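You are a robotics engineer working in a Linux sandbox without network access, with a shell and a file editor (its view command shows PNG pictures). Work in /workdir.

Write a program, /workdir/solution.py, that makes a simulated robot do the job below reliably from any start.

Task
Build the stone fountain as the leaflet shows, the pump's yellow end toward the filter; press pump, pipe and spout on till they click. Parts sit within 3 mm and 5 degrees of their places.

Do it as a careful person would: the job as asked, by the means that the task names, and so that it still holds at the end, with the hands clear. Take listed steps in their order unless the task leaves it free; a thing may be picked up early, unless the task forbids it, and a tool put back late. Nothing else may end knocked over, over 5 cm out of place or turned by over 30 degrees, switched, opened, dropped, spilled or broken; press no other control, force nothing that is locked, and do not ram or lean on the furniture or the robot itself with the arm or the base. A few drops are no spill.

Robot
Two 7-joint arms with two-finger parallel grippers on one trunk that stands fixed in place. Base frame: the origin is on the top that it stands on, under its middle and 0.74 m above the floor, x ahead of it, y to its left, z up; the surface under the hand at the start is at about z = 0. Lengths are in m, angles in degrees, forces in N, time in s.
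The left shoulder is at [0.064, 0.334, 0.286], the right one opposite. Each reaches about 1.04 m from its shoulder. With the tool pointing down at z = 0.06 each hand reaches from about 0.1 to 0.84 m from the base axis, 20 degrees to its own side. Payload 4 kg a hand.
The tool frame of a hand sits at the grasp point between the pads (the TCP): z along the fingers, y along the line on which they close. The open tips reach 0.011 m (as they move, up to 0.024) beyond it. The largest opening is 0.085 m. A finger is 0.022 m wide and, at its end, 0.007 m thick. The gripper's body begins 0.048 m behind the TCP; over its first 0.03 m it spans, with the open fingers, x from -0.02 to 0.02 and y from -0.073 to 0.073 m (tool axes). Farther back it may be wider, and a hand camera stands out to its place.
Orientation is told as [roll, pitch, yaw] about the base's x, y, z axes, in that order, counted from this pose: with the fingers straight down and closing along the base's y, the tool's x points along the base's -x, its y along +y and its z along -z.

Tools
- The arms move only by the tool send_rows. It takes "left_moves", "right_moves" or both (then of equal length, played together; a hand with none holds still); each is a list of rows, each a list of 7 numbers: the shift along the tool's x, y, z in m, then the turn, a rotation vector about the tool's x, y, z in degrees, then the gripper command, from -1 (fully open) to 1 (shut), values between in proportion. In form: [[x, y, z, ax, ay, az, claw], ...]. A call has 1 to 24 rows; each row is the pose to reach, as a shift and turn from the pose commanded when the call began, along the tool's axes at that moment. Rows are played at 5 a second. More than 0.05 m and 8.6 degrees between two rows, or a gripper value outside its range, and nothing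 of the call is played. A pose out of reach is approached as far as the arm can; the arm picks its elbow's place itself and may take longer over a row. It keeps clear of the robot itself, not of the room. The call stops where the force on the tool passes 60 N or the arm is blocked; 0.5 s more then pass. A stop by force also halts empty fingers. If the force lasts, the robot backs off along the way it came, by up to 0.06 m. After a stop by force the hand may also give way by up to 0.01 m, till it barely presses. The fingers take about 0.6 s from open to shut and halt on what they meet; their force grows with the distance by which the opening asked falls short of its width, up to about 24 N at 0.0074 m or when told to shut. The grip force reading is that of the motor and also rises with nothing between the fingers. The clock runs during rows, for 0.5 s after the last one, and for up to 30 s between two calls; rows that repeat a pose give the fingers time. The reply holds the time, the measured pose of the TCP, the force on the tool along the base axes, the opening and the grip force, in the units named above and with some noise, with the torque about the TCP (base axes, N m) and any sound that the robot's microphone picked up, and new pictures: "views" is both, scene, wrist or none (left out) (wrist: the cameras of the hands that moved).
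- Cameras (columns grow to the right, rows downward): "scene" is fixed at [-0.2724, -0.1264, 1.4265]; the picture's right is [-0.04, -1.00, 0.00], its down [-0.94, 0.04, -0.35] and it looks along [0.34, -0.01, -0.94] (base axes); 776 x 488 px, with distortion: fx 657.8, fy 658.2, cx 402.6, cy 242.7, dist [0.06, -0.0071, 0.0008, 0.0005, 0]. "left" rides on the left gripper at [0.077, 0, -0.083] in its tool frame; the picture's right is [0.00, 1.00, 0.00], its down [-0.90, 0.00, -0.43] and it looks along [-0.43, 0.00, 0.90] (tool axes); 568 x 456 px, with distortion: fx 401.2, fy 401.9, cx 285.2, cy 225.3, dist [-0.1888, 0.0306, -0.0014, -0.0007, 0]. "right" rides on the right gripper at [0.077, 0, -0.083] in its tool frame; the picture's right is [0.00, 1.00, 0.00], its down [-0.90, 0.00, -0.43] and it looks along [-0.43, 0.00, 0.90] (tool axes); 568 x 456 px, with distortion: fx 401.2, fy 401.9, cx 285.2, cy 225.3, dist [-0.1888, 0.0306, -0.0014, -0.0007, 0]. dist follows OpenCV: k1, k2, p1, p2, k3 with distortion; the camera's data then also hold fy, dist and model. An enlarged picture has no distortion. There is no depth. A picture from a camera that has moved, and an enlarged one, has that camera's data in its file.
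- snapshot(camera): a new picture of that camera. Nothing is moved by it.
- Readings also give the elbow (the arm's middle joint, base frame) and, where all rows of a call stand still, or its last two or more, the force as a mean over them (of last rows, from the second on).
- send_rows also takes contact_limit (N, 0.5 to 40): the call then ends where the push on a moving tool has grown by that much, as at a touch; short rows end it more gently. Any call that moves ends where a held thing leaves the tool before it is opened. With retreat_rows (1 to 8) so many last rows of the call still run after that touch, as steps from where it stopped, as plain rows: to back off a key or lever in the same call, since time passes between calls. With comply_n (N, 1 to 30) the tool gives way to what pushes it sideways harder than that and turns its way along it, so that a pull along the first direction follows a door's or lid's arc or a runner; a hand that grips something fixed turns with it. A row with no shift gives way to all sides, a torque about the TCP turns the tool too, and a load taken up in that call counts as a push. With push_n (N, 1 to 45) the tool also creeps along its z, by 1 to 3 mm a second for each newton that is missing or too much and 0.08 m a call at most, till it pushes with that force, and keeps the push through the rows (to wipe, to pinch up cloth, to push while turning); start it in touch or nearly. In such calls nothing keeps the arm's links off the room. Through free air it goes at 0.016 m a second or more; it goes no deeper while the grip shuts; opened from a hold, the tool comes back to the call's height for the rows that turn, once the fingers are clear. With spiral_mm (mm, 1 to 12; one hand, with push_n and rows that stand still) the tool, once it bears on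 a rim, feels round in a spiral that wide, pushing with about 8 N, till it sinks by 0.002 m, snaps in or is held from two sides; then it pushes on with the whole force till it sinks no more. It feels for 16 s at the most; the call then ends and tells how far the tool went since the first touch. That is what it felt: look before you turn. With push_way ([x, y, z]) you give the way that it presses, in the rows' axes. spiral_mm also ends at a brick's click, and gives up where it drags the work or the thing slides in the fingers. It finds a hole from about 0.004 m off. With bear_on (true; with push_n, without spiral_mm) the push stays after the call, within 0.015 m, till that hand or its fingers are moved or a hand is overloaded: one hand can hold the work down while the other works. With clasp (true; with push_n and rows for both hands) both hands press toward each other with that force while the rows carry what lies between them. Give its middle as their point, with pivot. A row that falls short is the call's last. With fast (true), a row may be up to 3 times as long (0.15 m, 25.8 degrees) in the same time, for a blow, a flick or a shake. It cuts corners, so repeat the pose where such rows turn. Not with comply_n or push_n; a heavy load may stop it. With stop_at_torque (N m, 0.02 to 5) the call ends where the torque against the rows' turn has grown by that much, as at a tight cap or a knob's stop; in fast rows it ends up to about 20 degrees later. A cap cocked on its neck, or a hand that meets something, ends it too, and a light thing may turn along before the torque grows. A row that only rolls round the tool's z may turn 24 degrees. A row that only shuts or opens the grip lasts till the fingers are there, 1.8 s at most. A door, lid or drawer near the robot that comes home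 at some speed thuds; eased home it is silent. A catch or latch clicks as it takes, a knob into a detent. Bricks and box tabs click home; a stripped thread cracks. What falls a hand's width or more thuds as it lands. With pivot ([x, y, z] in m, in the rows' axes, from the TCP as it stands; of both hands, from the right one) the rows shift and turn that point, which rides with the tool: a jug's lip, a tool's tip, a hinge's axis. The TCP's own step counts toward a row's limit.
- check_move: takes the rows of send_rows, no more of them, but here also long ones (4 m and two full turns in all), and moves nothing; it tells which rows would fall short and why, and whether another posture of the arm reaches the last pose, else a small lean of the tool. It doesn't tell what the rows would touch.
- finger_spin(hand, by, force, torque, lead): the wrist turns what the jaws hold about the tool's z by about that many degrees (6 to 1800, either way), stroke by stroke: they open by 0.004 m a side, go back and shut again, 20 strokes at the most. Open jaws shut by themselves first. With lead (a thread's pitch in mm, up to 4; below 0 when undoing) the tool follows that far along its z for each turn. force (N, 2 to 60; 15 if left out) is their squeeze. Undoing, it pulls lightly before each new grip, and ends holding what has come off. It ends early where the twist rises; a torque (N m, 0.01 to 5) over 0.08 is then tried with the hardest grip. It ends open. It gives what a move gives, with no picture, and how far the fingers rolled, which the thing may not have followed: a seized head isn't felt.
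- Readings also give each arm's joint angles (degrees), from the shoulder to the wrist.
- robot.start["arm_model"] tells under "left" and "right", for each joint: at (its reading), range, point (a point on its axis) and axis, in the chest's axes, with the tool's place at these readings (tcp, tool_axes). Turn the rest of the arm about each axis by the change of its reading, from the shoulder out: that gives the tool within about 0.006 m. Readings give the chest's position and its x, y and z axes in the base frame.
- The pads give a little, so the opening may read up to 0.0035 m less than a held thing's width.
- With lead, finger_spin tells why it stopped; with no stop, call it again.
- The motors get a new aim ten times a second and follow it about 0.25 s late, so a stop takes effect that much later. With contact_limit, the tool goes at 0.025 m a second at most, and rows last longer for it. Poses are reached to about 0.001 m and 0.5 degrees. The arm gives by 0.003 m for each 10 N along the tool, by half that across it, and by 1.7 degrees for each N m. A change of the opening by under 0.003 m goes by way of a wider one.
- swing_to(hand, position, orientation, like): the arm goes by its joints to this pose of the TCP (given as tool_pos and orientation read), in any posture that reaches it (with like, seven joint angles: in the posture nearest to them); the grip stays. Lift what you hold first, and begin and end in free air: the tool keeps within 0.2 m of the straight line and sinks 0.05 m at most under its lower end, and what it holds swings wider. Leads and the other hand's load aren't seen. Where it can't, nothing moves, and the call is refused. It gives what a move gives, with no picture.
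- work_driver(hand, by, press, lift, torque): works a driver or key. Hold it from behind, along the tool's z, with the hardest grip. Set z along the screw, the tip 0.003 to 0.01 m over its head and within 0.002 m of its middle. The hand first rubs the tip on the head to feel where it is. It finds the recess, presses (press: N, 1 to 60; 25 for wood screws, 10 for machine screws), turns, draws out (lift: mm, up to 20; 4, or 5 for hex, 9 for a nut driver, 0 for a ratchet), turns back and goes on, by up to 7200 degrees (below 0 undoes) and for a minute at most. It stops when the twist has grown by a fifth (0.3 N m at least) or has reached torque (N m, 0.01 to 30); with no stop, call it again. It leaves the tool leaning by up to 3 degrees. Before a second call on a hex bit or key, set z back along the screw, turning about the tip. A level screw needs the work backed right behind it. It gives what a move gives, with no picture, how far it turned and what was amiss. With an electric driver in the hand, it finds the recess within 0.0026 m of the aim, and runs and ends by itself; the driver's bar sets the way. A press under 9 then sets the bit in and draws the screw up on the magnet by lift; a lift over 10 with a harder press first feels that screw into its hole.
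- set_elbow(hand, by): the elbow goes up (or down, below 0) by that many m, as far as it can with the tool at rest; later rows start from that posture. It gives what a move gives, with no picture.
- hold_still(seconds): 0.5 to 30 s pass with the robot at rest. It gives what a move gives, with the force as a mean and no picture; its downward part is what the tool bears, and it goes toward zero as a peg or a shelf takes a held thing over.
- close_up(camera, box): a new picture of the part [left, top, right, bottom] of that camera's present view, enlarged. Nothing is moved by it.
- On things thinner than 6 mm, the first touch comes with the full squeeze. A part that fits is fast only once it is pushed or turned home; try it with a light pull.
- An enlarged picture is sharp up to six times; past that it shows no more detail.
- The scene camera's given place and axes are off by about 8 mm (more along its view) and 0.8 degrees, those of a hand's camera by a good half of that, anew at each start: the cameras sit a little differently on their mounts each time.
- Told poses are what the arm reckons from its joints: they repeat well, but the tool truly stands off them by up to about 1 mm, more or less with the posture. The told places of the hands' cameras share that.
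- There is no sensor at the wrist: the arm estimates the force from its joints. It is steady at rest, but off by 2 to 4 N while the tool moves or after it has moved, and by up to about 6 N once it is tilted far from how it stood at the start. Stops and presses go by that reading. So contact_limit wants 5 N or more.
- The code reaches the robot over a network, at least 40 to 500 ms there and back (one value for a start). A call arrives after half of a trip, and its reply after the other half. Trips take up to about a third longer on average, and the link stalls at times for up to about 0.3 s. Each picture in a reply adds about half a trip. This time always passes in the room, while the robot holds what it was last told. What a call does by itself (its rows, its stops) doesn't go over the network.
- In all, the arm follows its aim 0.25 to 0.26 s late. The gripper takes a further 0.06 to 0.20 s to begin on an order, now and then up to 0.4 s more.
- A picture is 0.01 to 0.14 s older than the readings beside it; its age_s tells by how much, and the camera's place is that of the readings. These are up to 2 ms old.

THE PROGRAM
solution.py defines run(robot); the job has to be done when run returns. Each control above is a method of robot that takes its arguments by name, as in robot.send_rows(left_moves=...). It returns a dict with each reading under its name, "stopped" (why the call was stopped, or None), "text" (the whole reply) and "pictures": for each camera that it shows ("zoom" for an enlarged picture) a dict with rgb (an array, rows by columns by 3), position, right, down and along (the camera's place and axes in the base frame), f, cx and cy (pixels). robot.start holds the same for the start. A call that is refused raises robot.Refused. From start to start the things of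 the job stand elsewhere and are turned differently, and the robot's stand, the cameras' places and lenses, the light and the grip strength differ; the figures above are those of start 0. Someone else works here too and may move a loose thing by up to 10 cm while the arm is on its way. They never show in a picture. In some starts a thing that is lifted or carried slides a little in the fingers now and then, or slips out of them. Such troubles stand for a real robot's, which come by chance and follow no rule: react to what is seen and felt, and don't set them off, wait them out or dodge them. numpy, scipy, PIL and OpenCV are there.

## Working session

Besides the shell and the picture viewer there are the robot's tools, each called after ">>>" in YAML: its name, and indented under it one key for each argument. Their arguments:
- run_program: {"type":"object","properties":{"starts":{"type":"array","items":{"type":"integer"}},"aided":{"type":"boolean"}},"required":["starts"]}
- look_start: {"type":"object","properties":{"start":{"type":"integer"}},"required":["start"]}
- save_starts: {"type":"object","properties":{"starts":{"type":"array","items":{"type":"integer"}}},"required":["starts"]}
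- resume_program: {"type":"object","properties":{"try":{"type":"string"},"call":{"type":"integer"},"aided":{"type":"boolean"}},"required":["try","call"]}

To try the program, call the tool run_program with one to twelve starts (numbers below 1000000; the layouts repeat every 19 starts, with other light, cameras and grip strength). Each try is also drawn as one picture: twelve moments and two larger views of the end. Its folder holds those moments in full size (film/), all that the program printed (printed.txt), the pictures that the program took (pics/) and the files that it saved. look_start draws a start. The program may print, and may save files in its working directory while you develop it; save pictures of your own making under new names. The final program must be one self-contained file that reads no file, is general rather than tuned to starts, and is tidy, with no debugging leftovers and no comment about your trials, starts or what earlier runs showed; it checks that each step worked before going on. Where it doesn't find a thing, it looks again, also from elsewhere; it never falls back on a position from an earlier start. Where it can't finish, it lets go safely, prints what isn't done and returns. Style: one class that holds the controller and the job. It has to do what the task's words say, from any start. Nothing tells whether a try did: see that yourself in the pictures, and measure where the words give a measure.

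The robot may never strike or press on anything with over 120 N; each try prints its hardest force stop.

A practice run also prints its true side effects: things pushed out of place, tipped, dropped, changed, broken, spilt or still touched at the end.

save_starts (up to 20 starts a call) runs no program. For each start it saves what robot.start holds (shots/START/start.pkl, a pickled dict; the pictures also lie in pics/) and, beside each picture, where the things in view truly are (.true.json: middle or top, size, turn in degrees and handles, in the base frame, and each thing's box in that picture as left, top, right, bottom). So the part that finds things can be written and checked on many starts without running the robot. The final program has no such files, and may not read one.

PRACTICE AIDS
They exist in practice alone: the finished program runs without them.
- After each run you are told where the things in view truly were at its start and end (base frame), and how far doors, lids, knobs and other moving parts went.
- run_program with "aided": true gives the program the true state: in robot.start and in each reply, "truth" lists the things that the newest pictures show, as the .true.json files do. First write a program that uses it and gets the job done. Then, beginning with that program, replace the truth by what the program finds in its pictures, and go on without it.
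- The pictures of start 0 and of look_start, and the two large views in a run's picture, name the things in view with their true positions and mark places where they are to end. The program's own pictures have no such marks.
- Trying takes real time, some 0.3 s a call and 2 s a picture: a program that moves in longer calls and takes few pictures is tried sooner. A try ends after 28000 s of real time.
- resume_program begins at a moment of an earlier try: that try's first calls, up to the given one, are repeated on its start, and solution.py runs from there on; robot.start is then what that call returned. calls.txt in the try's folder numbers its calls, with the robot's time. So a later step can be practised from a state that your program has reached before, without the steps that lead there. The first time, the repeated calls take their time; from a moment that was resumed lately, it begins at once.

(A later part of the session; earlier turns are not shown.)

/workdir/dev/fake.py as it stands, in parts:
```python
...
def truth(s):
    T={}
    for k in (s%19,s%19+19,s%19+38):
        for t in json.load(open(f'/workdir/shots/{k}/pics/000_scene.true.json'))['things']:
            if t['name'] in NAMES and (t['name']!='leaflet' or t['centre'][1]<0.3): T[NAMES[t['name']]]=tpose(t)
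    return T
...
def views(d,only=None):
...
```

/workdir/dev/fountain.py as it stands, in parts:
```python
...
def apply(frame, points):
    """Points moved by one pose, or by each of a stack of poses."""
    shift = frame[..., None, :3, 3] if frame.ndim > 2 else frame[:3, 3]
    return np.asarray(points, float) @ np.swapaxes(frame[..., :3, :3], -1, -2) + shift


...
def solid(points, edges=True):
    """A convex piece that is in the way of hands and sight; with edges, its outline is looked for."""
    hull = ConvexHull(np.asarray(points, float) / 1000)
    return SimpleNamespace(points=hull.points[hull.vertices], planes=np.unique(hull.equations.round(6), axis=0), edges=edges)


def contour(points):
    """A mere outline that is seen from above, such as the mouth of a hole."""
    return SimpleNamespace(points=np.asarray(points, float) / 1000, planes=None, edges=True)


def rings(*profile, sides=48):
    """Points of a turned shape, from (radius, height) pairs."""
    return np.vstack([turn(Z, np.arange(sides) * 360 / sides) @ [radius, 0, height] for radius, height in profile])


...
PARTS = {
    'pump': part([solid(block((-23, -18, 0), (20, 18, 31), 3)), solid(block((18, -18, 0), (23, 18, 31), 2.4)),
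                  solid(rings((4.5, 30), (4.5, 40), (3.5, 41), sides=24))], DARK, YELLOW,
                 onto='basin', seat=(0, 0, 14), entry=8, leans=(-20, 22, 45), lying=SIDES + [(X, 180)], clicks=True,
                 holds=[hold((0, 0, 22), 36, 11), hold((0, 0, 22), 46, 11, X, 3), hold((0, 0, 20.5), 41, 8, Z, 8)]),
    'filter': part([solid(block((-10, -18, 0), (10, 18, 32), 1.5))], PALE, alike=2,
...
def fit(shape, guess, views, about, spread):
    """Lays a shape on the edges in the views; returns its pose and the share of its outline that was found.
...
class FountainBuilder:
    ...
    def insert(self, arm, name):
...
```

View /workdir/pics/a.png

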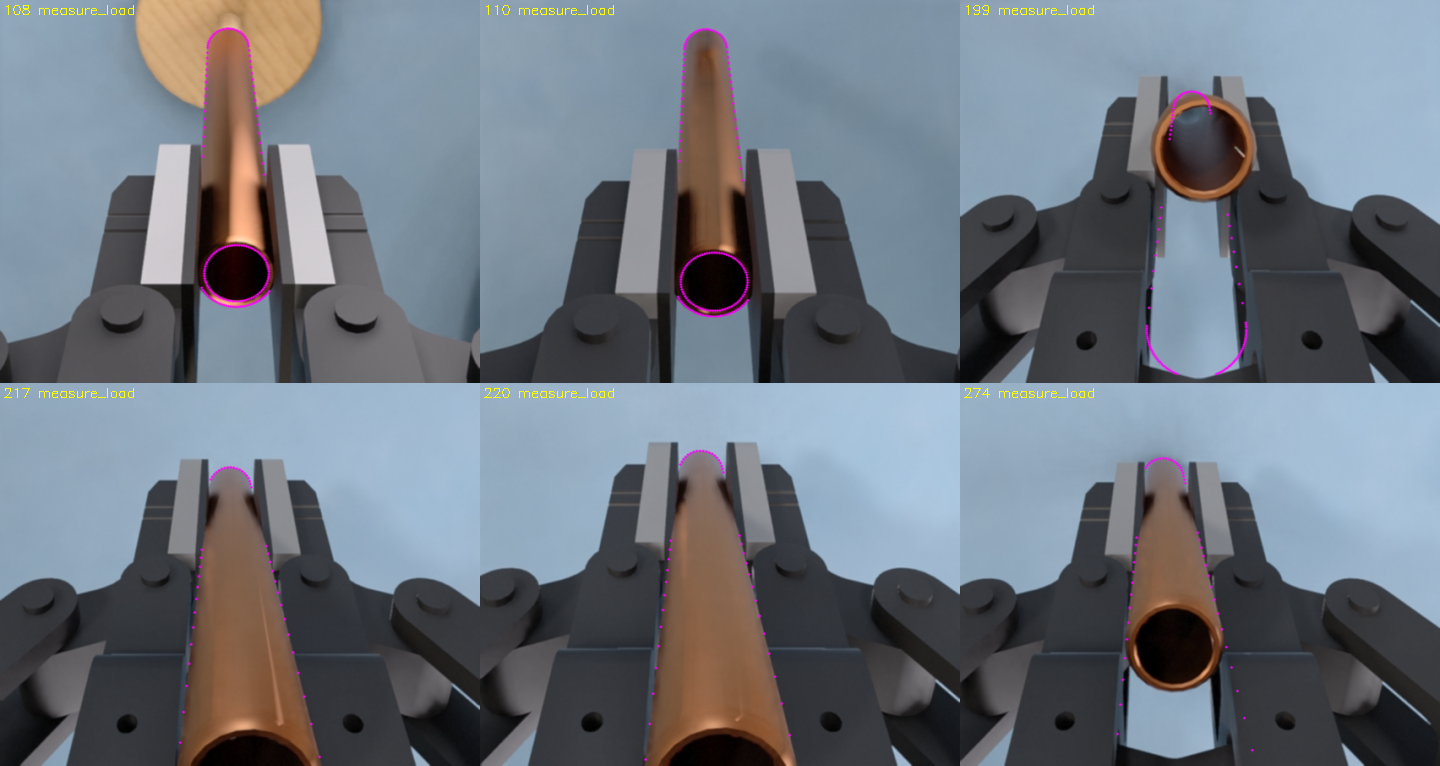

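```bash
cd /workdir && cat dev/fake.py | head -50; cat > dev/t_load.py <<'E'
import sys,glob,re; sys.path.insert(0,'/workdir/dev')
from fake import *
import fountain
for d in sorted(glob.glob('runs/02[89]_*')+glob.glob('runs/030_*')):
    ns=[int(m[1]) for l in open(d+'/log.txt') if (m:=re.match(r'LOAD (\d+) pipe',l))][:1]
    V,F=views(d,ns)
    for n,v in V.items():
        f=[f for f in F if f[2]==[n]][0]; T=v.truth['pipe']; o=[]
        for R,r in ((6,5),(6,4.8),(6,4.65),(5.85,4.7)):
            sh=[solid(rings((R,0),(R,119))),contour(rings((r,119)))]; v.hiding=[h for h in v.hiding if h[0] is not PARTS['pipe'].shape]
            a=[fit(sh,f[1],[v],f[3],sp) for sp in ((1,1,1,.5,1,1.5),(4,1,4,1,6,3))]
            o.append(' '.join(f"{(apply(P,[0,0,.0595])-T['centre'])[2]*1000:.1f}/{s:.2f}" for P,s in a))
        print(d[5:],*o,sep=' | ')
E
python3 dev/t_load.py
```

```text
"""Kinematic stand-in for the robot (no pictures) to test planning offline."""
import sys,pickle,json; sys.path.insert(0,'/workdir/dev')
from fountain import *
NAMES = {'fountain basin': 'basin', 'filter block': 'filter', 'basin cover': 'cover', 'large black stone': 'black stone', 'red stone': 'red stone', 'green stone': 'green stone',
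         'small white stone': 'white stone', 'cordless pump': 'pump', 'copper pipe': 'pipe', 'copper spout': 'spout', 'leaflet': 'leaflet', 'peg stand': 'stand'}
np.set_printoptions(precision=2, suppress=True, linewidth=200)
def short(F): return f"{F[:3, 3] * 1000} {Rotation.from_matrix(F[:3, :3]).as_euler('xyz', degrees=True)}"
def tpose(t): return pose([*t['centre'][:2],t['foot_top_z'][0]],turn(Z,t['yaw']))
def truth(s):
    T={}
    for k in (s%19,s%19+19,s%19+38):
        for t in json.load(open(f'/workdir/shots/{k}/pics/000_scene.true.json'))['things']:
            if t['name'] in NAMES and (t['name']!='leaflet' or t['centre'][1]<0.3): T[NAMES[t['name']]]=tpose(t)
    return T
def draw(view, items, gamma=0.7):
    im = (255 * (view.rgb / 255).clip(0,1) ** gamma).astype('u1').copy()
    for shape,frame in items:
        p, n = outline(shape, frame, view)
        for u in project(view, p): cv2.circle(im, tuple(np.round(u * 16).astype(int).tolist()), 14, (255, 0, 255), -1, cv2.LINE_AA, 4)
    return im
def sheet(ims, f='/workdir/pics/a.png', cols=4, w=372, labels=None):
    ims = [cv2.resize(i, None, fx=w/i.shape[1], fy=w/i.shape[1], interpolation=cv2.INTER_AREA) for i in ims]
    for i,l in zip(ims,labels or []): cv2.putText(i,str(l),(3,14),0,0.45,(255,255,0),1)
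    h = max(i.shape[0] for i in ims); w = max(i.shape[1] for i in ims); M = np.zeros((h * -(-len(ims) // cols), w * cols, 3), 'u1')
    for k, i in enumerate(ims): M[k // cols * h:k // cols * h + i.shape[0], k % cols * w:k % cols * w + i.shape[1]] = i
    cv2.imwrite(f, M[..., ::-1])
class Fake:
    class Refused(Exception): pass
    def __init__(s,n):
        s.start=pickle.load(open(f'/workdir/shots/{n}/start.pkl','rb')); s.st={k:v for k,v in s.start.items() if k!='pictures'}
        s.arms={h:upright_arm(s.start['arm_model'][h],s.start['chest position']) for h in('left','right')}; s.swings=0; s.room=99
    def set(s,h,q):
        T=tool_poses(s.arms[h],q)[0]; s.st=dict(s.st); s.st[h+'_joint angles']=list(q); s.st[h+'_tool_pos']=T[:3,3]; s.st[h+'_orientation']=Rotation.from_matrix(T[:3,:3]@TOOL_DOWN).as_euler('xyz',degrees=True); s.room=min(s.room,joint_room(s.arms[h],np.array(q))); return s.st
    def swing_to(s,hand,position,orientation,like):
        s.swings+=1; s.st['time']+=1+np.abs(np.subtract(like,s.st[hand+'_joint angles'])).max()/20; return s.set(hand,like)
    def send_rows(s,left_moves=None,right_moves=None,**kw):
        h='left' if left_moves else 'right'; q=np.array([s.st[h+'_joint angles']]); T=tool_poses(s.arms[h],q)[0]
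        for r in left_moves or right_moves: q=follow(s.arms[h],q,T@nudge(np.r_[r[:3],np.radians(r[3:6])]))[0]; s.st['time']+=.2
        s.st[h+'_opening']=(1-r[6])/2*OPEN or 0.05
        return s.set(h,q[0])
def calls(d,decode=True):
    f=open(d+'/calls.pkl','rb'); out=[]
    while True:
        try: n,kw,r=pickle.load(f)
        except EOFError: return out
        if isinstance(r,dict) and decode:
            for p in r['pictures'].values(): p['rgb']=cv2.imdecode(p['rgb'],1)
        out.append((n,kw,r))
def views(d,only=None):
    only=range(only) if isinstance(only,int) else only
028_start21 | -1.4/0.75 -2.6/0.76 | -0.4/0.69 -1.8/0.69 | 0.0/0.62 -0.4/0.63 | 0.5/0.71 -0.3/0.66
028_start22 | -1.1/0.79 -1.2/0.79 | -0.1/0.72 0.0/0.72 | -0.5/0.67 -1.5/0.66 | -0.1/0.73 0.6/0.73
028_start7 | -0.7/0.79 -5.2/0.87 | -2.4/0.82 -3.3/0.83 | -1.8/0.77 -2.6/0.78 | -1.0/0.83 -1.3/0.83
028_start8 | -1.1/0.76 -5.6/0.79 | 0.1/0.69 -2.6/0.74 | 1.2/0.67 1.4/0.67 | -0.3/0.73 -0.4/0.74
029_start19 | -1.1/0.83 -1.1/0.83 | -0.7/0.76 -3.3/0.79 | -0.1/0.73 -2.2/0.75 | -1.1/0.77 -1.2/0.78
029_start20 | -1.8/0.77 -2.2/0.77 | -0.9/0.70 -1.4/0.70 | -1.7/0.66 -0.9/0.67 | -0.6/0.72 -0.6/0.71
029_start23 | -1.0/0.76 -6.2/0.78 | -2.5/0.74 -3.6/0.70 | -0.3/0.69 -0.3/0.68 | -1.2/0.75 -1.6/0.75
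029_start24 | -1.5/0.79 -5.0/0.81 | -3.7/0.81 -4.1/0.82 | -2.3/0.72 -2.6/0.73 | -1.8/0.82 -2.4/0.75
030_start25 | -1.0/0.79 -6.2/0.83 | -0.3/0.77 -4.1/0.83 | -1.9/0.77 -2.6/0.77 | -1.3/0.81 -1.7/0.82
030_start26 | -1.6/0.70 -5.3/0.76 | -1.2/0.67 -3.6/0.68 | -0.6/0.67 -0.6/0.67 | -1.3/0.69 -1.4/0.69
```

```bash
cd /workdir && wc -l dev/p/*.py && cat dev/p/1_geometry.py dev/p/2_things.py dev/p/3_arms.py
```

```text
   95 dev/p/1_geometry.py
  167 dev/p/2_things.py
  170 dev/p/3_arms.py
  173 dev/p/4_pictures.py
  182 dev/p/5_find.py
  224 dev/p/6_motion.py
  268 dev/p/7_look.py
  420 dev/p/8_job.py
 1699 total
"""Builds the stone fountain: pump, filter, pipe, cover, four stones and spout, in the leaflet's order.

Things are found by their colour and measured by laying their shapes on the edges in the pictures.
Each part and its seat are measured with the camera of the hand that fits it.
Poses are 4 x 4 matrices in metres, shapes are written in millimetres, angles in degrees.
"""
from functools import partial
from itertools import product
from types import SimpleNamespace

import cv2
import numpy as np
from numpy.linalg import inv, norm
from scipy import ndimage
from scipy.spatial import ConvexHull
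from scipy.spatial.transform import Rotation

X, Y, Z = np.eye(3)
TOOL_DOWN = np.diag([-1.0, 1.0, -1.0])


# Poses

def turn(axis, degrees):
    """Rotation matrices about one axis, for one angle or an array of angles."""
    k = np.cross(np.eye(3), axis)
    a = np.radians(np.asarray(degrees, float))[..., None, None]
    return np.eye(3) + np.sin(a) * k + (1 - np.cos(a)) * (k @ k)


def pose(place=(0, 0, 0), axes=np.eye(3)):
    result = np.eye(4)
    result[:3, :3], result[:3, 3] = axes, place
    return result


def up(height):
    return pose(height * Z)


def shifted(frames, shifts):
    result = frames.copy()
    result[..., :3, 3] += shifts
    return result


def yaws(angles):
    return np.array([pose(axes=turn(Z, angle)) for angle in angles])


def level(frame):
    """The upright pose with the same place and heading."""
    return pose(frame[:3, 3], turn(Z, np.degrees(np.arctan2(frame[1, 0] - frame[0, 1], frame[0, 0] + frame[1, 1]))))


def nudge(change):
    """The pose for a shift (three numbers) and a rotation vector (three numbers, radians)."""
    return pose(change[:3], Rotation.from_rotvec(change[3:]).as_matrix())


def apply(frame, points):
    """Points moved by one pose, or by each of a stack of poses."""
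    shift = frame[..., None, :3, 3] if frame.ndim > 2 else frame[:3, 3]
    return np.asarray(points, float) @ np.swapaxes(frame[..., :3, :3], -1, -2) + shift


def unit(vectors):
    return vectors / np.maximum(norm(vectors, axis=-1, keepdims=True), 1e-12)


def shortfall(values, wanted):
    """A cost that grows from 0 to 1 as values fall from the wanted one to nothing."""
    return np.maximum(1 - values / wanted, 0) ** 2


def cheapest(costs, count):
    """Indices of the lowest finite costs."""
    return np.argsort(costs)[:min(count, np.isfinite(costs).sum())]


def righting(directions):
    """The least rotations that turn these directions straight up."""
    return Rotation.from_rotvec(unit(np.cross(directions, Z)) * np.arccos(directions[..., 2:].clip(-1, 1))).as_matrix()


def apart(first, second):
    """Distance and angle between poses."""
    cosine = ((first[..., :3, :3] * second[..., :3, :3]).sum((-1, -2)) - 1) / 2
    return norm(first[..., :3, 3] - second[..., :3, 3], axis=-1), np.degrees(np.arccos(np.clip(cosine, -1, 1)))


def tilt(frame):
    return np.degrees(np.arccos(np.clip(frame[..., 2, 2], -1, 1)))


# Shapes: lists of convex pieces

def solid(points, edges=True):
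    """A convex piece that is in the way of hands and sight; with edges, its outline is looked for."""
    hull = ConvexHull(np.asarray(points, float) / 1000)
    return SimpleNamespace(points=hull.points[hull.vertices], planes=np.unique(hull.equations.round(6), axis=0), edges=edges)


def contour(points):
    """A mere outline that is seen from above, such as the mouth of a hole."""
    return SimpleNamespace(points=np.asarray(points, float) / 1000, planes=None, edges=True)


def rings(*profile, sides=48):
    """Points of a turned shape, from (radius, height) pairs."""
    return np.vstack([turn(Z, np.arange(sides) * 360 / sides) @ [radius, 0, height] for radius, height in profile])


def block(low, high, bevel=0.0):
    """Points of a box with rounded edges."""
    ways = np.array([way for way in product(range(3), repeat=3) if max(way) == 2])
    corner = np.subtract(high, low) / 2 - bevel + bevel * unit(ways)
    return (np.add(low, high) / 2 + np.array(list(product((-1, 1), repeat=3)))[:, None] * corner).reshape(-1, 3)


def basin_shape():
    shape = [contour(rings((108, 30), (110, 55), (110, 60.4), (107.9, 64), sides=72)), solid(rings((100, 0), (100, 13.5)), False)]
    section = np.array([(88, 0, 14), (103, 0, 14), (111, 0, 64), (96, 0, 64)])
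    for angle in range(0, 360, 20):
        shape.append(solid(np.vstack([section @ turn(Z, angle), section @ turn(Z, angle + 20)]), False))
    for near, far, top in ((-26.8, 26.8, 22), (27.9, 55.3, 26)):
        walls = (near, -21.8, near + 3, 21.8), (far - 3, -21.8, far, 21.8), (near, -21.8, far, -18.8), (near, 18.8, far, 21.8)
        shape += [solid(block((x0, y0, 14), (x1, y1, top))) for x0, y0, x1, y1 in walls]
    return shape


def cover_shape():
    holes = np.vstack([rings((58, 4), sides=12), rings((78, 4), sides=18)])
    return [solid(rings((96, 0), (96, 4), sides=96)), solid(rings((16, 4), (16, 19)), False), contour(rings((16, 19))),
            contour(rings((6.7, 19)))] + [contour(hole + rings((2, 0), sides=16)) for hole in holes]


def stone_shape(half_length, half_width, height, bevel, waves):
    """A bevelled oval with a hole; waves gives the cosine and sine terms of its uneven radius, in per cent."""
    angles = np.radians(np.arange(0, 360, 7.5))
    radius = 1 + sum(c * np.cos(k * angles) + s * np.sin(k * angles) for k, (c, s) in enumerate(waves, 1)) / 100
    edge = rings((1, 0)) * radius[:, None] * [half_length, half_width, 0]
    levels = (0.88, 0), (1, bevel), (1, height - bevel), (0.88, height)
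    return [solid(np.vstack([edge * scale + z * Z for scale, z in levels])), contour(rings((6.9, height - 0.5)))]


# Colours: ranges of log(red / green), log(blue / green) and log(green), counted from the table's own

TABLE = (-0.12, -0.045, -1.1), (0.07, 0.09, 0.5)
TEAL = (-0.6, -0.3, -1.5), (0.03, -0.045, 0.8)
DARK = (0.1, -0.45, -3.0), (0.45, -0.04, -0.1)
PALE = (0.06, -0.42, -0.7), (0.45, -0.08, 2.0)
PAPER = (0.12, -0.42, -0.25), (0.45, -0.1, 2.0)
RED = (0.5, -0.8, -1.8), (1.4, -0.25, 0.5)
GREEN = (-0.15, -1.1, -1.2), (0.3, -0.36, 0.8)
COPPER = (0.38, -1.5, -2.5), (1.6, -0.25, 1.2)
OLIVE = (0.0, -1.2, -2.5), (0.4, -0.2, 0.3)  # copper that mirrors the basin
WOOD = (0.33, -1.1, -1.0), (0.75, -0.42, 0.8)
YELLOW = (0.15, -2.5, -1.5), (0.8, -0.45, 1.0)

PLAY = 0.014   # how much wider than a part the fingers open beside it


def thing(shape, *colours, alike=1, **more):
    """A thing with its foot at the origin; it looks the same in `alike` turns about its upright axis."""
    points = np.vstack([piece.points for piece in shape])
    solids = [piece.points for piece in shape if piece.planes is not None]
    random = np.random.default_rng(0)
    sizes = np.array([ConvexHull(corners).area for corners in solids])
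    inside = np.array([random.dirichlet([0.4] * 3) @ random.choice(solids[k], 3)
                       for k in random.choice(len(solids), 90, p=sizes / sizes.sum())])
    return SimpleNamespace(shape=shape, colours=colours, alike=alike, points=points, hull=points[ConvexHull(points).vertices],
                           inside=inside, middle=(points.min(0) + points.max(0)) / 2, round=alike > 6, **more)


def hold(point, width, sink, across=Y, cost=0):
    """The fingers close on a point where a part is `width` wide, and reach `sink` further down; across None is any way round."""
    return SimpleNamespace(point=np.divide(point, 1000), width=width / 1000, gape=width / 1000 + PLAY, sink=sink / 1000,
                           across=across, cost=cost)


def nip(place):
    """The same hold with the very tips of fingers that barely open, for where there is little room."""
    return SimpleNamespace(**{**vars(place), 'gape': place.width + 0.006, 'sink': 0.0021})


def part(shape, *colours, onto, seat, entry, holds, leans, lying=(), yaw=0, alike=1, heavy=False, clicks=False, reversible=False):
    """A thing that is built in.

    It ends at `seat`, turned by `yaw`, in the frame of the thing `onto`, and is guided over the last `entry` mm.
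    `leans` are the least, the best and the greatest lean of the hand that puts it in.
    `lying` are the turns (axis, angle) in which it comes to rest when it has fallen over.
    """
    return thing(shape, *colours, alike=alike, onto=onto, seat=pose(np.divide(seat, 1000), turn(Z, yaw)), entry=entry / 1000,
                 holds=holds, leans=leans, attitudes=[np.eye(3)] + [turn(*each) for each in lying],
                 squeeze=0.008 if heavy else 0.004, clicks=clicks, reversible=reversible)


def stone(shape, colour, height, yaw, leans, *holds):
    return part(shape, colour, onto='pipe', seat=(0, 0, height), entry=119 - height, yaw=yaw, holds=holds, leans=leans,
                lying=[(Y, 180)], heavy=True)


SIDES = [(X, 90), (X, -90), (Y, 90), (Y, -90)]
PARTS = {
    'pump': part([solid(block((-23, -18, 0), (20, 18, 31), 3)), solid(block((18, -18, 0), (23, 18, 31), 2.4)),
                  solid(rings((4.5, 30), (4.5, 40), (3.5, 41), sides=24))], DARK, YELLOW,
                 onto='basin', seat=(0, 0, 14), entry=8, leans=(-20, 22, 45), lying=SIDES + [(X, 180)], clicks=True,
                 holds=[hold((0, 0, 22), 36, 11), hold((0, 0, 22), 46, 11, X, 3), hold((0, 0, 20.5), 41, 8, Z, 8)]),
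    'filter': part([solid(block((-10, -18, 0), (10, 18, 32), 1.5))], PALE, alike=2,
                   onto='basin', seat=(41.6, 0, 14), entry=12, leans=(-20, 22, 45), lying=SIDES, reversible=True,
                   holds=[hold((0, 0, 25), 36, 10), hold((0, 0, 20), 20, 10, X, 3), hold((0, 0, 16), 32, 10, Z, 6)]),
    'pipe': part([solid(rings((6, 0), (6, 119))), contour(rings((5, 119)))], COPPER, OLIVE, alike=24,
                 onto='pump', seat=(0, 0, 31), entry=10, holds=[hold((0, 0, 107), 12, 13, None), hold((0, 0, 72), 12, 13, None, 3)],
                 leans=(-50, 15, 35), lying=[(Y, 90)], clicks=True, reversible=True),
    'cover': part(cover_shape(), DARK, alike=6,
                  onto='pipe', seat=(0, 0, 7), entry=112, holds=[hold((0, 0, 14), 32, 8, None)], leans=(27, 36, 48), heavy=True),
    'black stone': stone(stone_shape(53.05, 28.9, 23, 6.9, [(-0.64, -2.3), (0, -0.29), (-0.44, -1.48), (-2.33, 0.1), (1.06, 0.59)]),
                         DARK, 26, 0, (27, 36, 48), hold((4, 0, 12), 57, 9)),
    'red stone': stone(stone_shape(43.7, 26.55, 21.3, 5.5, [(0.23, -0.66), (0, 0.35), (0.03, -1.79), (-2.49, -0.12), (-0.71, 1.49)]),
                       RED, 49, 25, (17, 30, 50), hold((0, 0, 11), 52, 8)),
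    'green stone': stone(stone_shape(34.55, 23.75, 19.7, 5.1, [(0.53, -1.01), (0, 0.13), (2.92, -0.13), (-2.21, 0), (0.29, -0.29)]),
                         GREEN, 70.3, -20, (0, 25, 50), hold((-3, 0, 11), 46.6, 8), hold((1, 0, 11), 67.6, 8, X, 10)),
    'white stone': stone(stone_shape(26.55, 20.3, 18, 5.2, [(0.13, 0.37), (0, 0.14), (1.77, 2.11), (-2.32, 0), (0.83, -0.2)]),
                         PALE, 90, 10, (0, 25, 50), hold((0, 0, 10), 39.7, 7), hold((0.7, 0, 10), 52, 7, X, 7)),
    'spout': part([solid(rings((8.5, 0), (8.5, 15))), solid(rings((8.5, 13), (13.3, 17.2), (14.5, 23.2))), contour(rings((13, 23.2)))],
                  COPPER, alike=24, onto='pipe', seat=(0, 0, 109), entry=10, leans=(-30, 15, 45), lying=[(Y, 72), (Y, 180)],
                  holds=[hold((0, 0, 21), 29, 11, None), hold((0, 0, 7), 17, 3, None, 3)], clicks=True),
}
STONES = [name for name in PARTS if 'stone' in name]
BOARD = np.array([(-210, -94.5, 0), (210, -94.5, 0), (210, 53.5, 267), (-210, 53.5, 267)])
THINGS = {
    'basin': thing(basin_shape(), TEAL),
    'stand': thing([solid(rings((30, 0), (30, 12))), solid(rings((4.5, 12), (4.5, 30)), False)], WOOD, alike=24),
    **PARTS,
    'leaflet': thing([contour(BOARD), solid(np.vstack([BOARD - 3 * Y, BOARD * [1, 0, 1] + 97 * Y]) * 1.02, False)]),
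}
FOOT = thing([solid(rings((47, 0), (47, 150), sides=16), False)])
ROOM = {
    'left foot': FOOT,
    'right foot': FOOT,
    'wall': thing([solid(block((0, -1500, 0), (300, 1500, 1500)), False)]),
    'side': thing([solid(block((-100, -500, 0), (1000, 0, 1000)), False)]),
    'unseen': thing([solid(block((150, -900, 0), (900, 900, 200)), False), solid(block((480, -900, 0), (900, 900, 265)), False)]),
    'mast': thing([solid(rings((50, 0), (50, 50), (42, 88), sides=16), False), solid(block((-120, -26, 88), (72, 26, 104)), False),
                   solid(block((-300, -20, 100), (15, 20, 800)), False), solid(block((-300, -120, 650), (-30, 120, 900)), False)]),
}
THINGS.update(ROOM)


def clearance(shape, centres, radii):
    """How far balls are from a shape, up to 0.05 m."""
    result, radii = np.full(centres.shape[:-1], 0.05), np.broadcast_to(radii, centres.shape[:-1])
    solids = [piece for piece in shape if piece.planes is not None]
    corners = np.vstack([piece.points for piece in solids])
    near = np.maximum(corners.min(0) - centres, centres - corners.max(0)).max(-1) < radii + 0.05
    centres = centres[near]
    distance = np.min([(centres @ piece.planes[:, :3].T + piece.planes[:, 3]).max(1) for piece in solids], 0)
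    result[near] = np.minimum(distance - radii[near], 0.05)
    return result


# Arms and hands

OPEN = 0.085
HOVER = 0.07   # the height above a grip from which a hand looks and comes down
ANY_LEAN = -45, 15, 70
FINGER_BALLS = 16   # so many of a hand's balls are the fingers'
# Joint angles in which a hand's camera overlooks its own side, the middle, the near edge and the outer edge of the table.
LOOKOUTS = np.array([(-28.0, -25, 0, 100, -15, 84, 50), (35, -15, 0, 95, 0, 75, 30), (45, -12, 0, 108, 0, 80, 0),
                     (-15, -19, 0, 112, 5, 88, -100)])
PARKED = LOOKOUTS[0]
# Balls round an upright arm: link, height above the table, radius.
ARM_BALLS = [(0, 0.03, 0.05), (0, 0.1, 0.05), (0, 0.18, 0.058), (1, 0.286, 0.08), (1, 0.4, 0.06), (1, 0.5, 0.052),
             (2, 0.6, 0.06), (3, 0.706, 0.08), (3, 0.82, 0.055), (4, 0.915, 0.045), (5, 1.021, 0.068), (5, 1.1, 0.048)]


def tip_reach(width):
    """How far the finger tips reach beyond the tool's point at this opening."""
    return np.sqrt(0.0572 ** 2 - (width / 2 - 0.0059) ** 2) - 0.0329


def hand_balls(width):
    """Balls (x, y, z, radius) round the fingers, the gripper's body and its cameras, in the tool's frame."""
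    tip, half = 1000 * tip_reach(width), 500 * width
    finger = [(side * x, y, z, radius) for side in (-1, 1) for x, y, z, radius in ((7, 3.5, 4, 4), (7, 4, 13, 4.5), (4, 7, 24, 8.5))]
    finger += [(0, 11, 37, 14), (0, 15, 52, 18)]
    balls = [(x, side * (half + y), tip - z, radius) for side in (-1, 1) for x, y, z, radius in finger]
    balls += [(0, y, -75, 18) for y in (-55, 55)] + [(0, y, -69, 21) for y in (-22, 0, 22)]
    balls += [(0, 0, -115, 40), (0, 0, -160, 43), (60, 0, -115, 12)]
    fittings = (82, 10, -95, 22), (55, 28, -155, 24), (-48, 16, -110, 16), (-48, 16, -132, 16)
    balls += [(x, side * y, z, radius) for side in (-1, 1) for x, y, z, radius in fittings]
    return np.array(balls) / 1000


def finger_shape(width):
    tip, half = 1000 * tip_reach(width), 500 * width
    finger = [block((-12, half, tip - 40), (12, half + 14, tip + 1)), block((-18, half + 2, tip - 75), (18, half + 32, tip - 26))]
    return [solid(points * [1, side, 1], False) for points in finger for side in (-1, 1)]


def pad_shape():
    """The rubber pads of the open fingers."""
    corner = rings((5, 0), sides=24)[:, [0, 2, 1]]
    face = np.vstack([corner + [-5.93, 0, 5.9], corner + [5.93, 0, 5.9], [(-10.93, 0, -26.5), (10.93, 0, -26.5)]])
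    return [solid(np.vstack([face + side * 42.72 * Y, face + side * 44.23 * Y])) for side in (-1, 1)]


def lean_of(tool):
    """How far the fingers lean from straight down toward the camera's side."""
    return np.degrees(np.arctan2(tool[..., 2, 0], -tool[..., 2, 2]))


def awkwardness(tools, leans):
    """The cost of holding the hand in these poses, given its least, best and greatest lean."""
    (least, best, most), lean, roll = leans, lean_of(tools), np.abs(tools[..., 2, 1])
    excess = np.abs(lean - lean.clip(least, most))
    cost = 2 * ((lean - best) / np.where(lean > best, most - best, best - least)) ** 2 + excess / 2 + 8 * roll
    return np.where((excess < 15) & (roll < 0.72), cost, np.inf)


def grips(item, place, frame):
    """Tool poses that take a part by one of its holds, where it lies, and touch it nowhere else."""
    point, points, tip, found = apply(frame, place.point), apply(frame, item.points), tip_reach(place.width), []
    sink = min(place.sink, point[2] - points[:, 2].min() - 0.0022)
    ways = turn(Z, np.arange(0, 360, 15)) @ Y if place.across is None else np.array([place.across, -place.across])
    for closing, lean in product(ways @ frame[:3, :3].T, range(-41, 72, 7)) if sink > 0.002 else ():
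        down = unit(closing * closing[2] - Z)
        axes = np.column_stack([np.cross(closing, down), closing, down]) @ turn(Y, lean)
        sine, cosine = np.sin(np.radians(lean)), np.cos(np.radians(lean))
        aside = -0.007 * sine
        depth = min(0.005 + (sink - 0.005 - (0.006 - abs(aside)) * abs(sine)) / cosine, 0.016)
        tool = pose(point - axes @ [aside, 0, tip - depth], axes)
        x, y, z = ((points - tool[:3, 3]) @ axes).T
        if not ((np.abs(x) < 0.011) & (z < tip - 0.002) & (np.abs(y) > place.width / 2 + 0.002) | (np.abs(x) < 0.026) & (z < -0.043)).any():
            found.append(tool)
    return np.reshape(found, (-1, 4, 4))


def link_frames(arm, joints):
    """How each of the seven links has moved from the upright posture: (postures, 7, 4, 4)."""
    joints = np.atleast_2d(joints)
    frames, frame = [], np.eye(4)
    for k in range(7):
        step = np.tile(np.eye(4), (len(joints), 1, 1))
        step[:, :3, :3] = turn(arm.axes[k], joints[:, k])
        step[:, :3, 3] = arm.points[k] - step[:, :3, :3] @ arm.points[k]
        frame = frame @ step
        frames.append(frame)
    return np.stack(frames, 1)


def tool_poses(arm, joints):
    return link_frames(arm, joints)[:, 6] @ arm.tool


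def upright_arm(model, chest):
    """The joints' axes and the tool's pose with all joints at zero."""
    arm = SimpleNamespace(axes=unit(np.array(model['axis'])), points=np.add(model['point'], chest), limits=np.array(model['range']))
    frames = link_frames(arm, -np.array(model['at']))[0]
    arm.tool = frames[6] @ pose(np.add(model['tcp'], chest), Rotation.from_matrix(np.transpose(model['tool_axes'])).as_matrix())
    arm.axes = np.einsum('kij,kj->ki', frames[:, :3, :3], arm.axes)
    arm.points = np.array([apply(frame, point) for frame, point in zip(frames, arm.points)])
    return arm


def joint_room(arm, joints):
    return np.minimum(joints - arm.limits[:, 0], arm.limits[:, 1] - joints).min(-1)


def follow(arm, joints, targets, rounds=4):
    """Least joint motion onto the target poses; returns the joints and whether each got there."""
    joints = np.array(joints, float)
    for _ in range(rounds + 1):
        frames = link_frames(arm, joints)
        tool = frames[:, 6] @ arm.tool
        twist = Rotation.from_matrix(targets[..., :3, :3] @ np.swapaxes(tool[:, :3, :3], 1, 2)).as_rotvec()
        miss = np.hstack([targets[..., :3, 3] - tool[:, :3, 3], 0.3 * twist])
        axes = np.einsum('nkij,kj->nki', frames[..., :3, :3], arm.axes)
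        points = np.einsum('nkij,kj->nki', frames[..., :3, :3], arm.points) + frames[..., :3, 3]
        rates = np.concatenate([np.cross(axes, tool[:, None, :3, 3] - points), 0.3 * axes], 2)
        step = rates @ np.linalg.solve(np.swapaxes(rates, 1, 2) @ rates + 1e-4 * np.eye(6), miss[..., None])
        joints += np.clip(np.degrees(step[..., 0]), -12, 12)
    return joints, norm(miss, axis=1) < 0.001


def route(arm, start, goal, lifts, straight, bow):
    """Postures from one to another between which the hand's tilt changes evenly.

    The tool is shifted by `lifts` at the two ends; its curved path is pulled straight by a share and pushed aside by `bow`.
    """
    shares = np.linspace(0, 1, int(np.abs(goal - start).max() / 60) + 2 + (norm(bow) > 0.03))[:, None]
    joints = start + shares * (goal - start)
    tools = tool_poses(arm, joints)
    even = tools[0] + shares[..., None] * (tools[-1] - tools[0])
    tools[:, :3, :3] = righting(np.einsum('nij,nj->ni', tools[:, :3, :3], unit(even[:, 2, :3]))) @ tools[:, :3, :3]
    tools[:, :3, 3] += [straight, straight, 1] * (even - tools)[:, :3, 3] + np.sin(np.pi * shares) * bow
    tools[:, :3, 3] += np.linspace(*lifts, len(shares))
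    between = follow(arm, joints, tools, 8)[0].clip(arm.limits[:, 0] + 4, arm.limits[:, 1] - 4)
    return np.array([start, *between[int(not lifts[0].any()):len(between) - int(not lifts[1].any())], goal])


def postures(arm, targets, swivels=(-50, -25, 0, 25, 50)):
    """Postures inside the joint ranges for many tool poses: (index of the pose, joints)."""
    index = np.repeat(np.arange(len(targets)), len(swivels))
    swivel = np.radians(np.tile(swivels, len(targets)))[:, None]
    upper, fore = arm.points[3, 2] - arm.points[1, 2], arm.points[5, 2] - arm.points[3, 2]
    shoulder = np.append(arm.points[0, :2], arm.points[1, 2])
    reach = apply(targets[index], [[0, 0, arm.points[5, 2] - arm.tool[2, 3]]])[:, 0] - shoulder
    far = norm(reach, axis=1, keepdims=True)
    along = (upper ** 2 - fore ** 2 + far ** 2) / (2 * far)
    side = unit(np.cross(Z, reach))
    outward = np.cross(unit(reach), side) * np.cos(swivel) + side * np.sin(swivel)
    elbow = unit(reach) * along + outward * np.sqrt(np.maximum(upper ** 2 - along ** 2, 0))
    axes, angles = np.eye(3), []
    for direction in (elbow, reach - elbow, targets[index, :3, 2]):
        local = np.einsum('...ji,...j->...i', axes, unit(direction))
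        angles += [np.degrees(np.arctan2(local[:, 1], local[:, 0])), np.degrees(np.arccos(np.clip(local[:, 2], -1, 1)))]
        axes = axes @ turn(Z, angles[-2]) @ turn(Y, angles[-1])
    rest = np.swapaxes(axes, 1, 2) @ targets[index, :3, :3] @ arm.tool[:3, :3].T
    joints = np.stack(angles + [np.degrees(np.arctan2(rest[:, 1, 0], rest[:, 0, 0]))], 1)
    joints = np.vstack([joints, joints * [1, 1, 1, 1, 1, -1, 1] + [0, 0, 0, 0, 180, 0, 180]])
    joints = np.vstack([joints, joints * [1, -1, 1, 1, 1, 1, 1] + [180, 0, 180, 0, 0, 0, 0]])
    joints = ((joints + 180) % 360 - 180) * np.sign(arm.axes.sum(1))
    keep = np.tile(np.abs(along[:, 0]) < upper - 0.002, 4) & (joint_room(arm, joints) > 2) & (np.abs(joints[:, 2]) < 130)
    index, joints = np.tile(index, 4)[keep], joints[keep]
    if len(index):
        joints, there = follow(arm, joints, targets[index], 3)
        index, joints = index[there], joints[there]
    return index, joints
```

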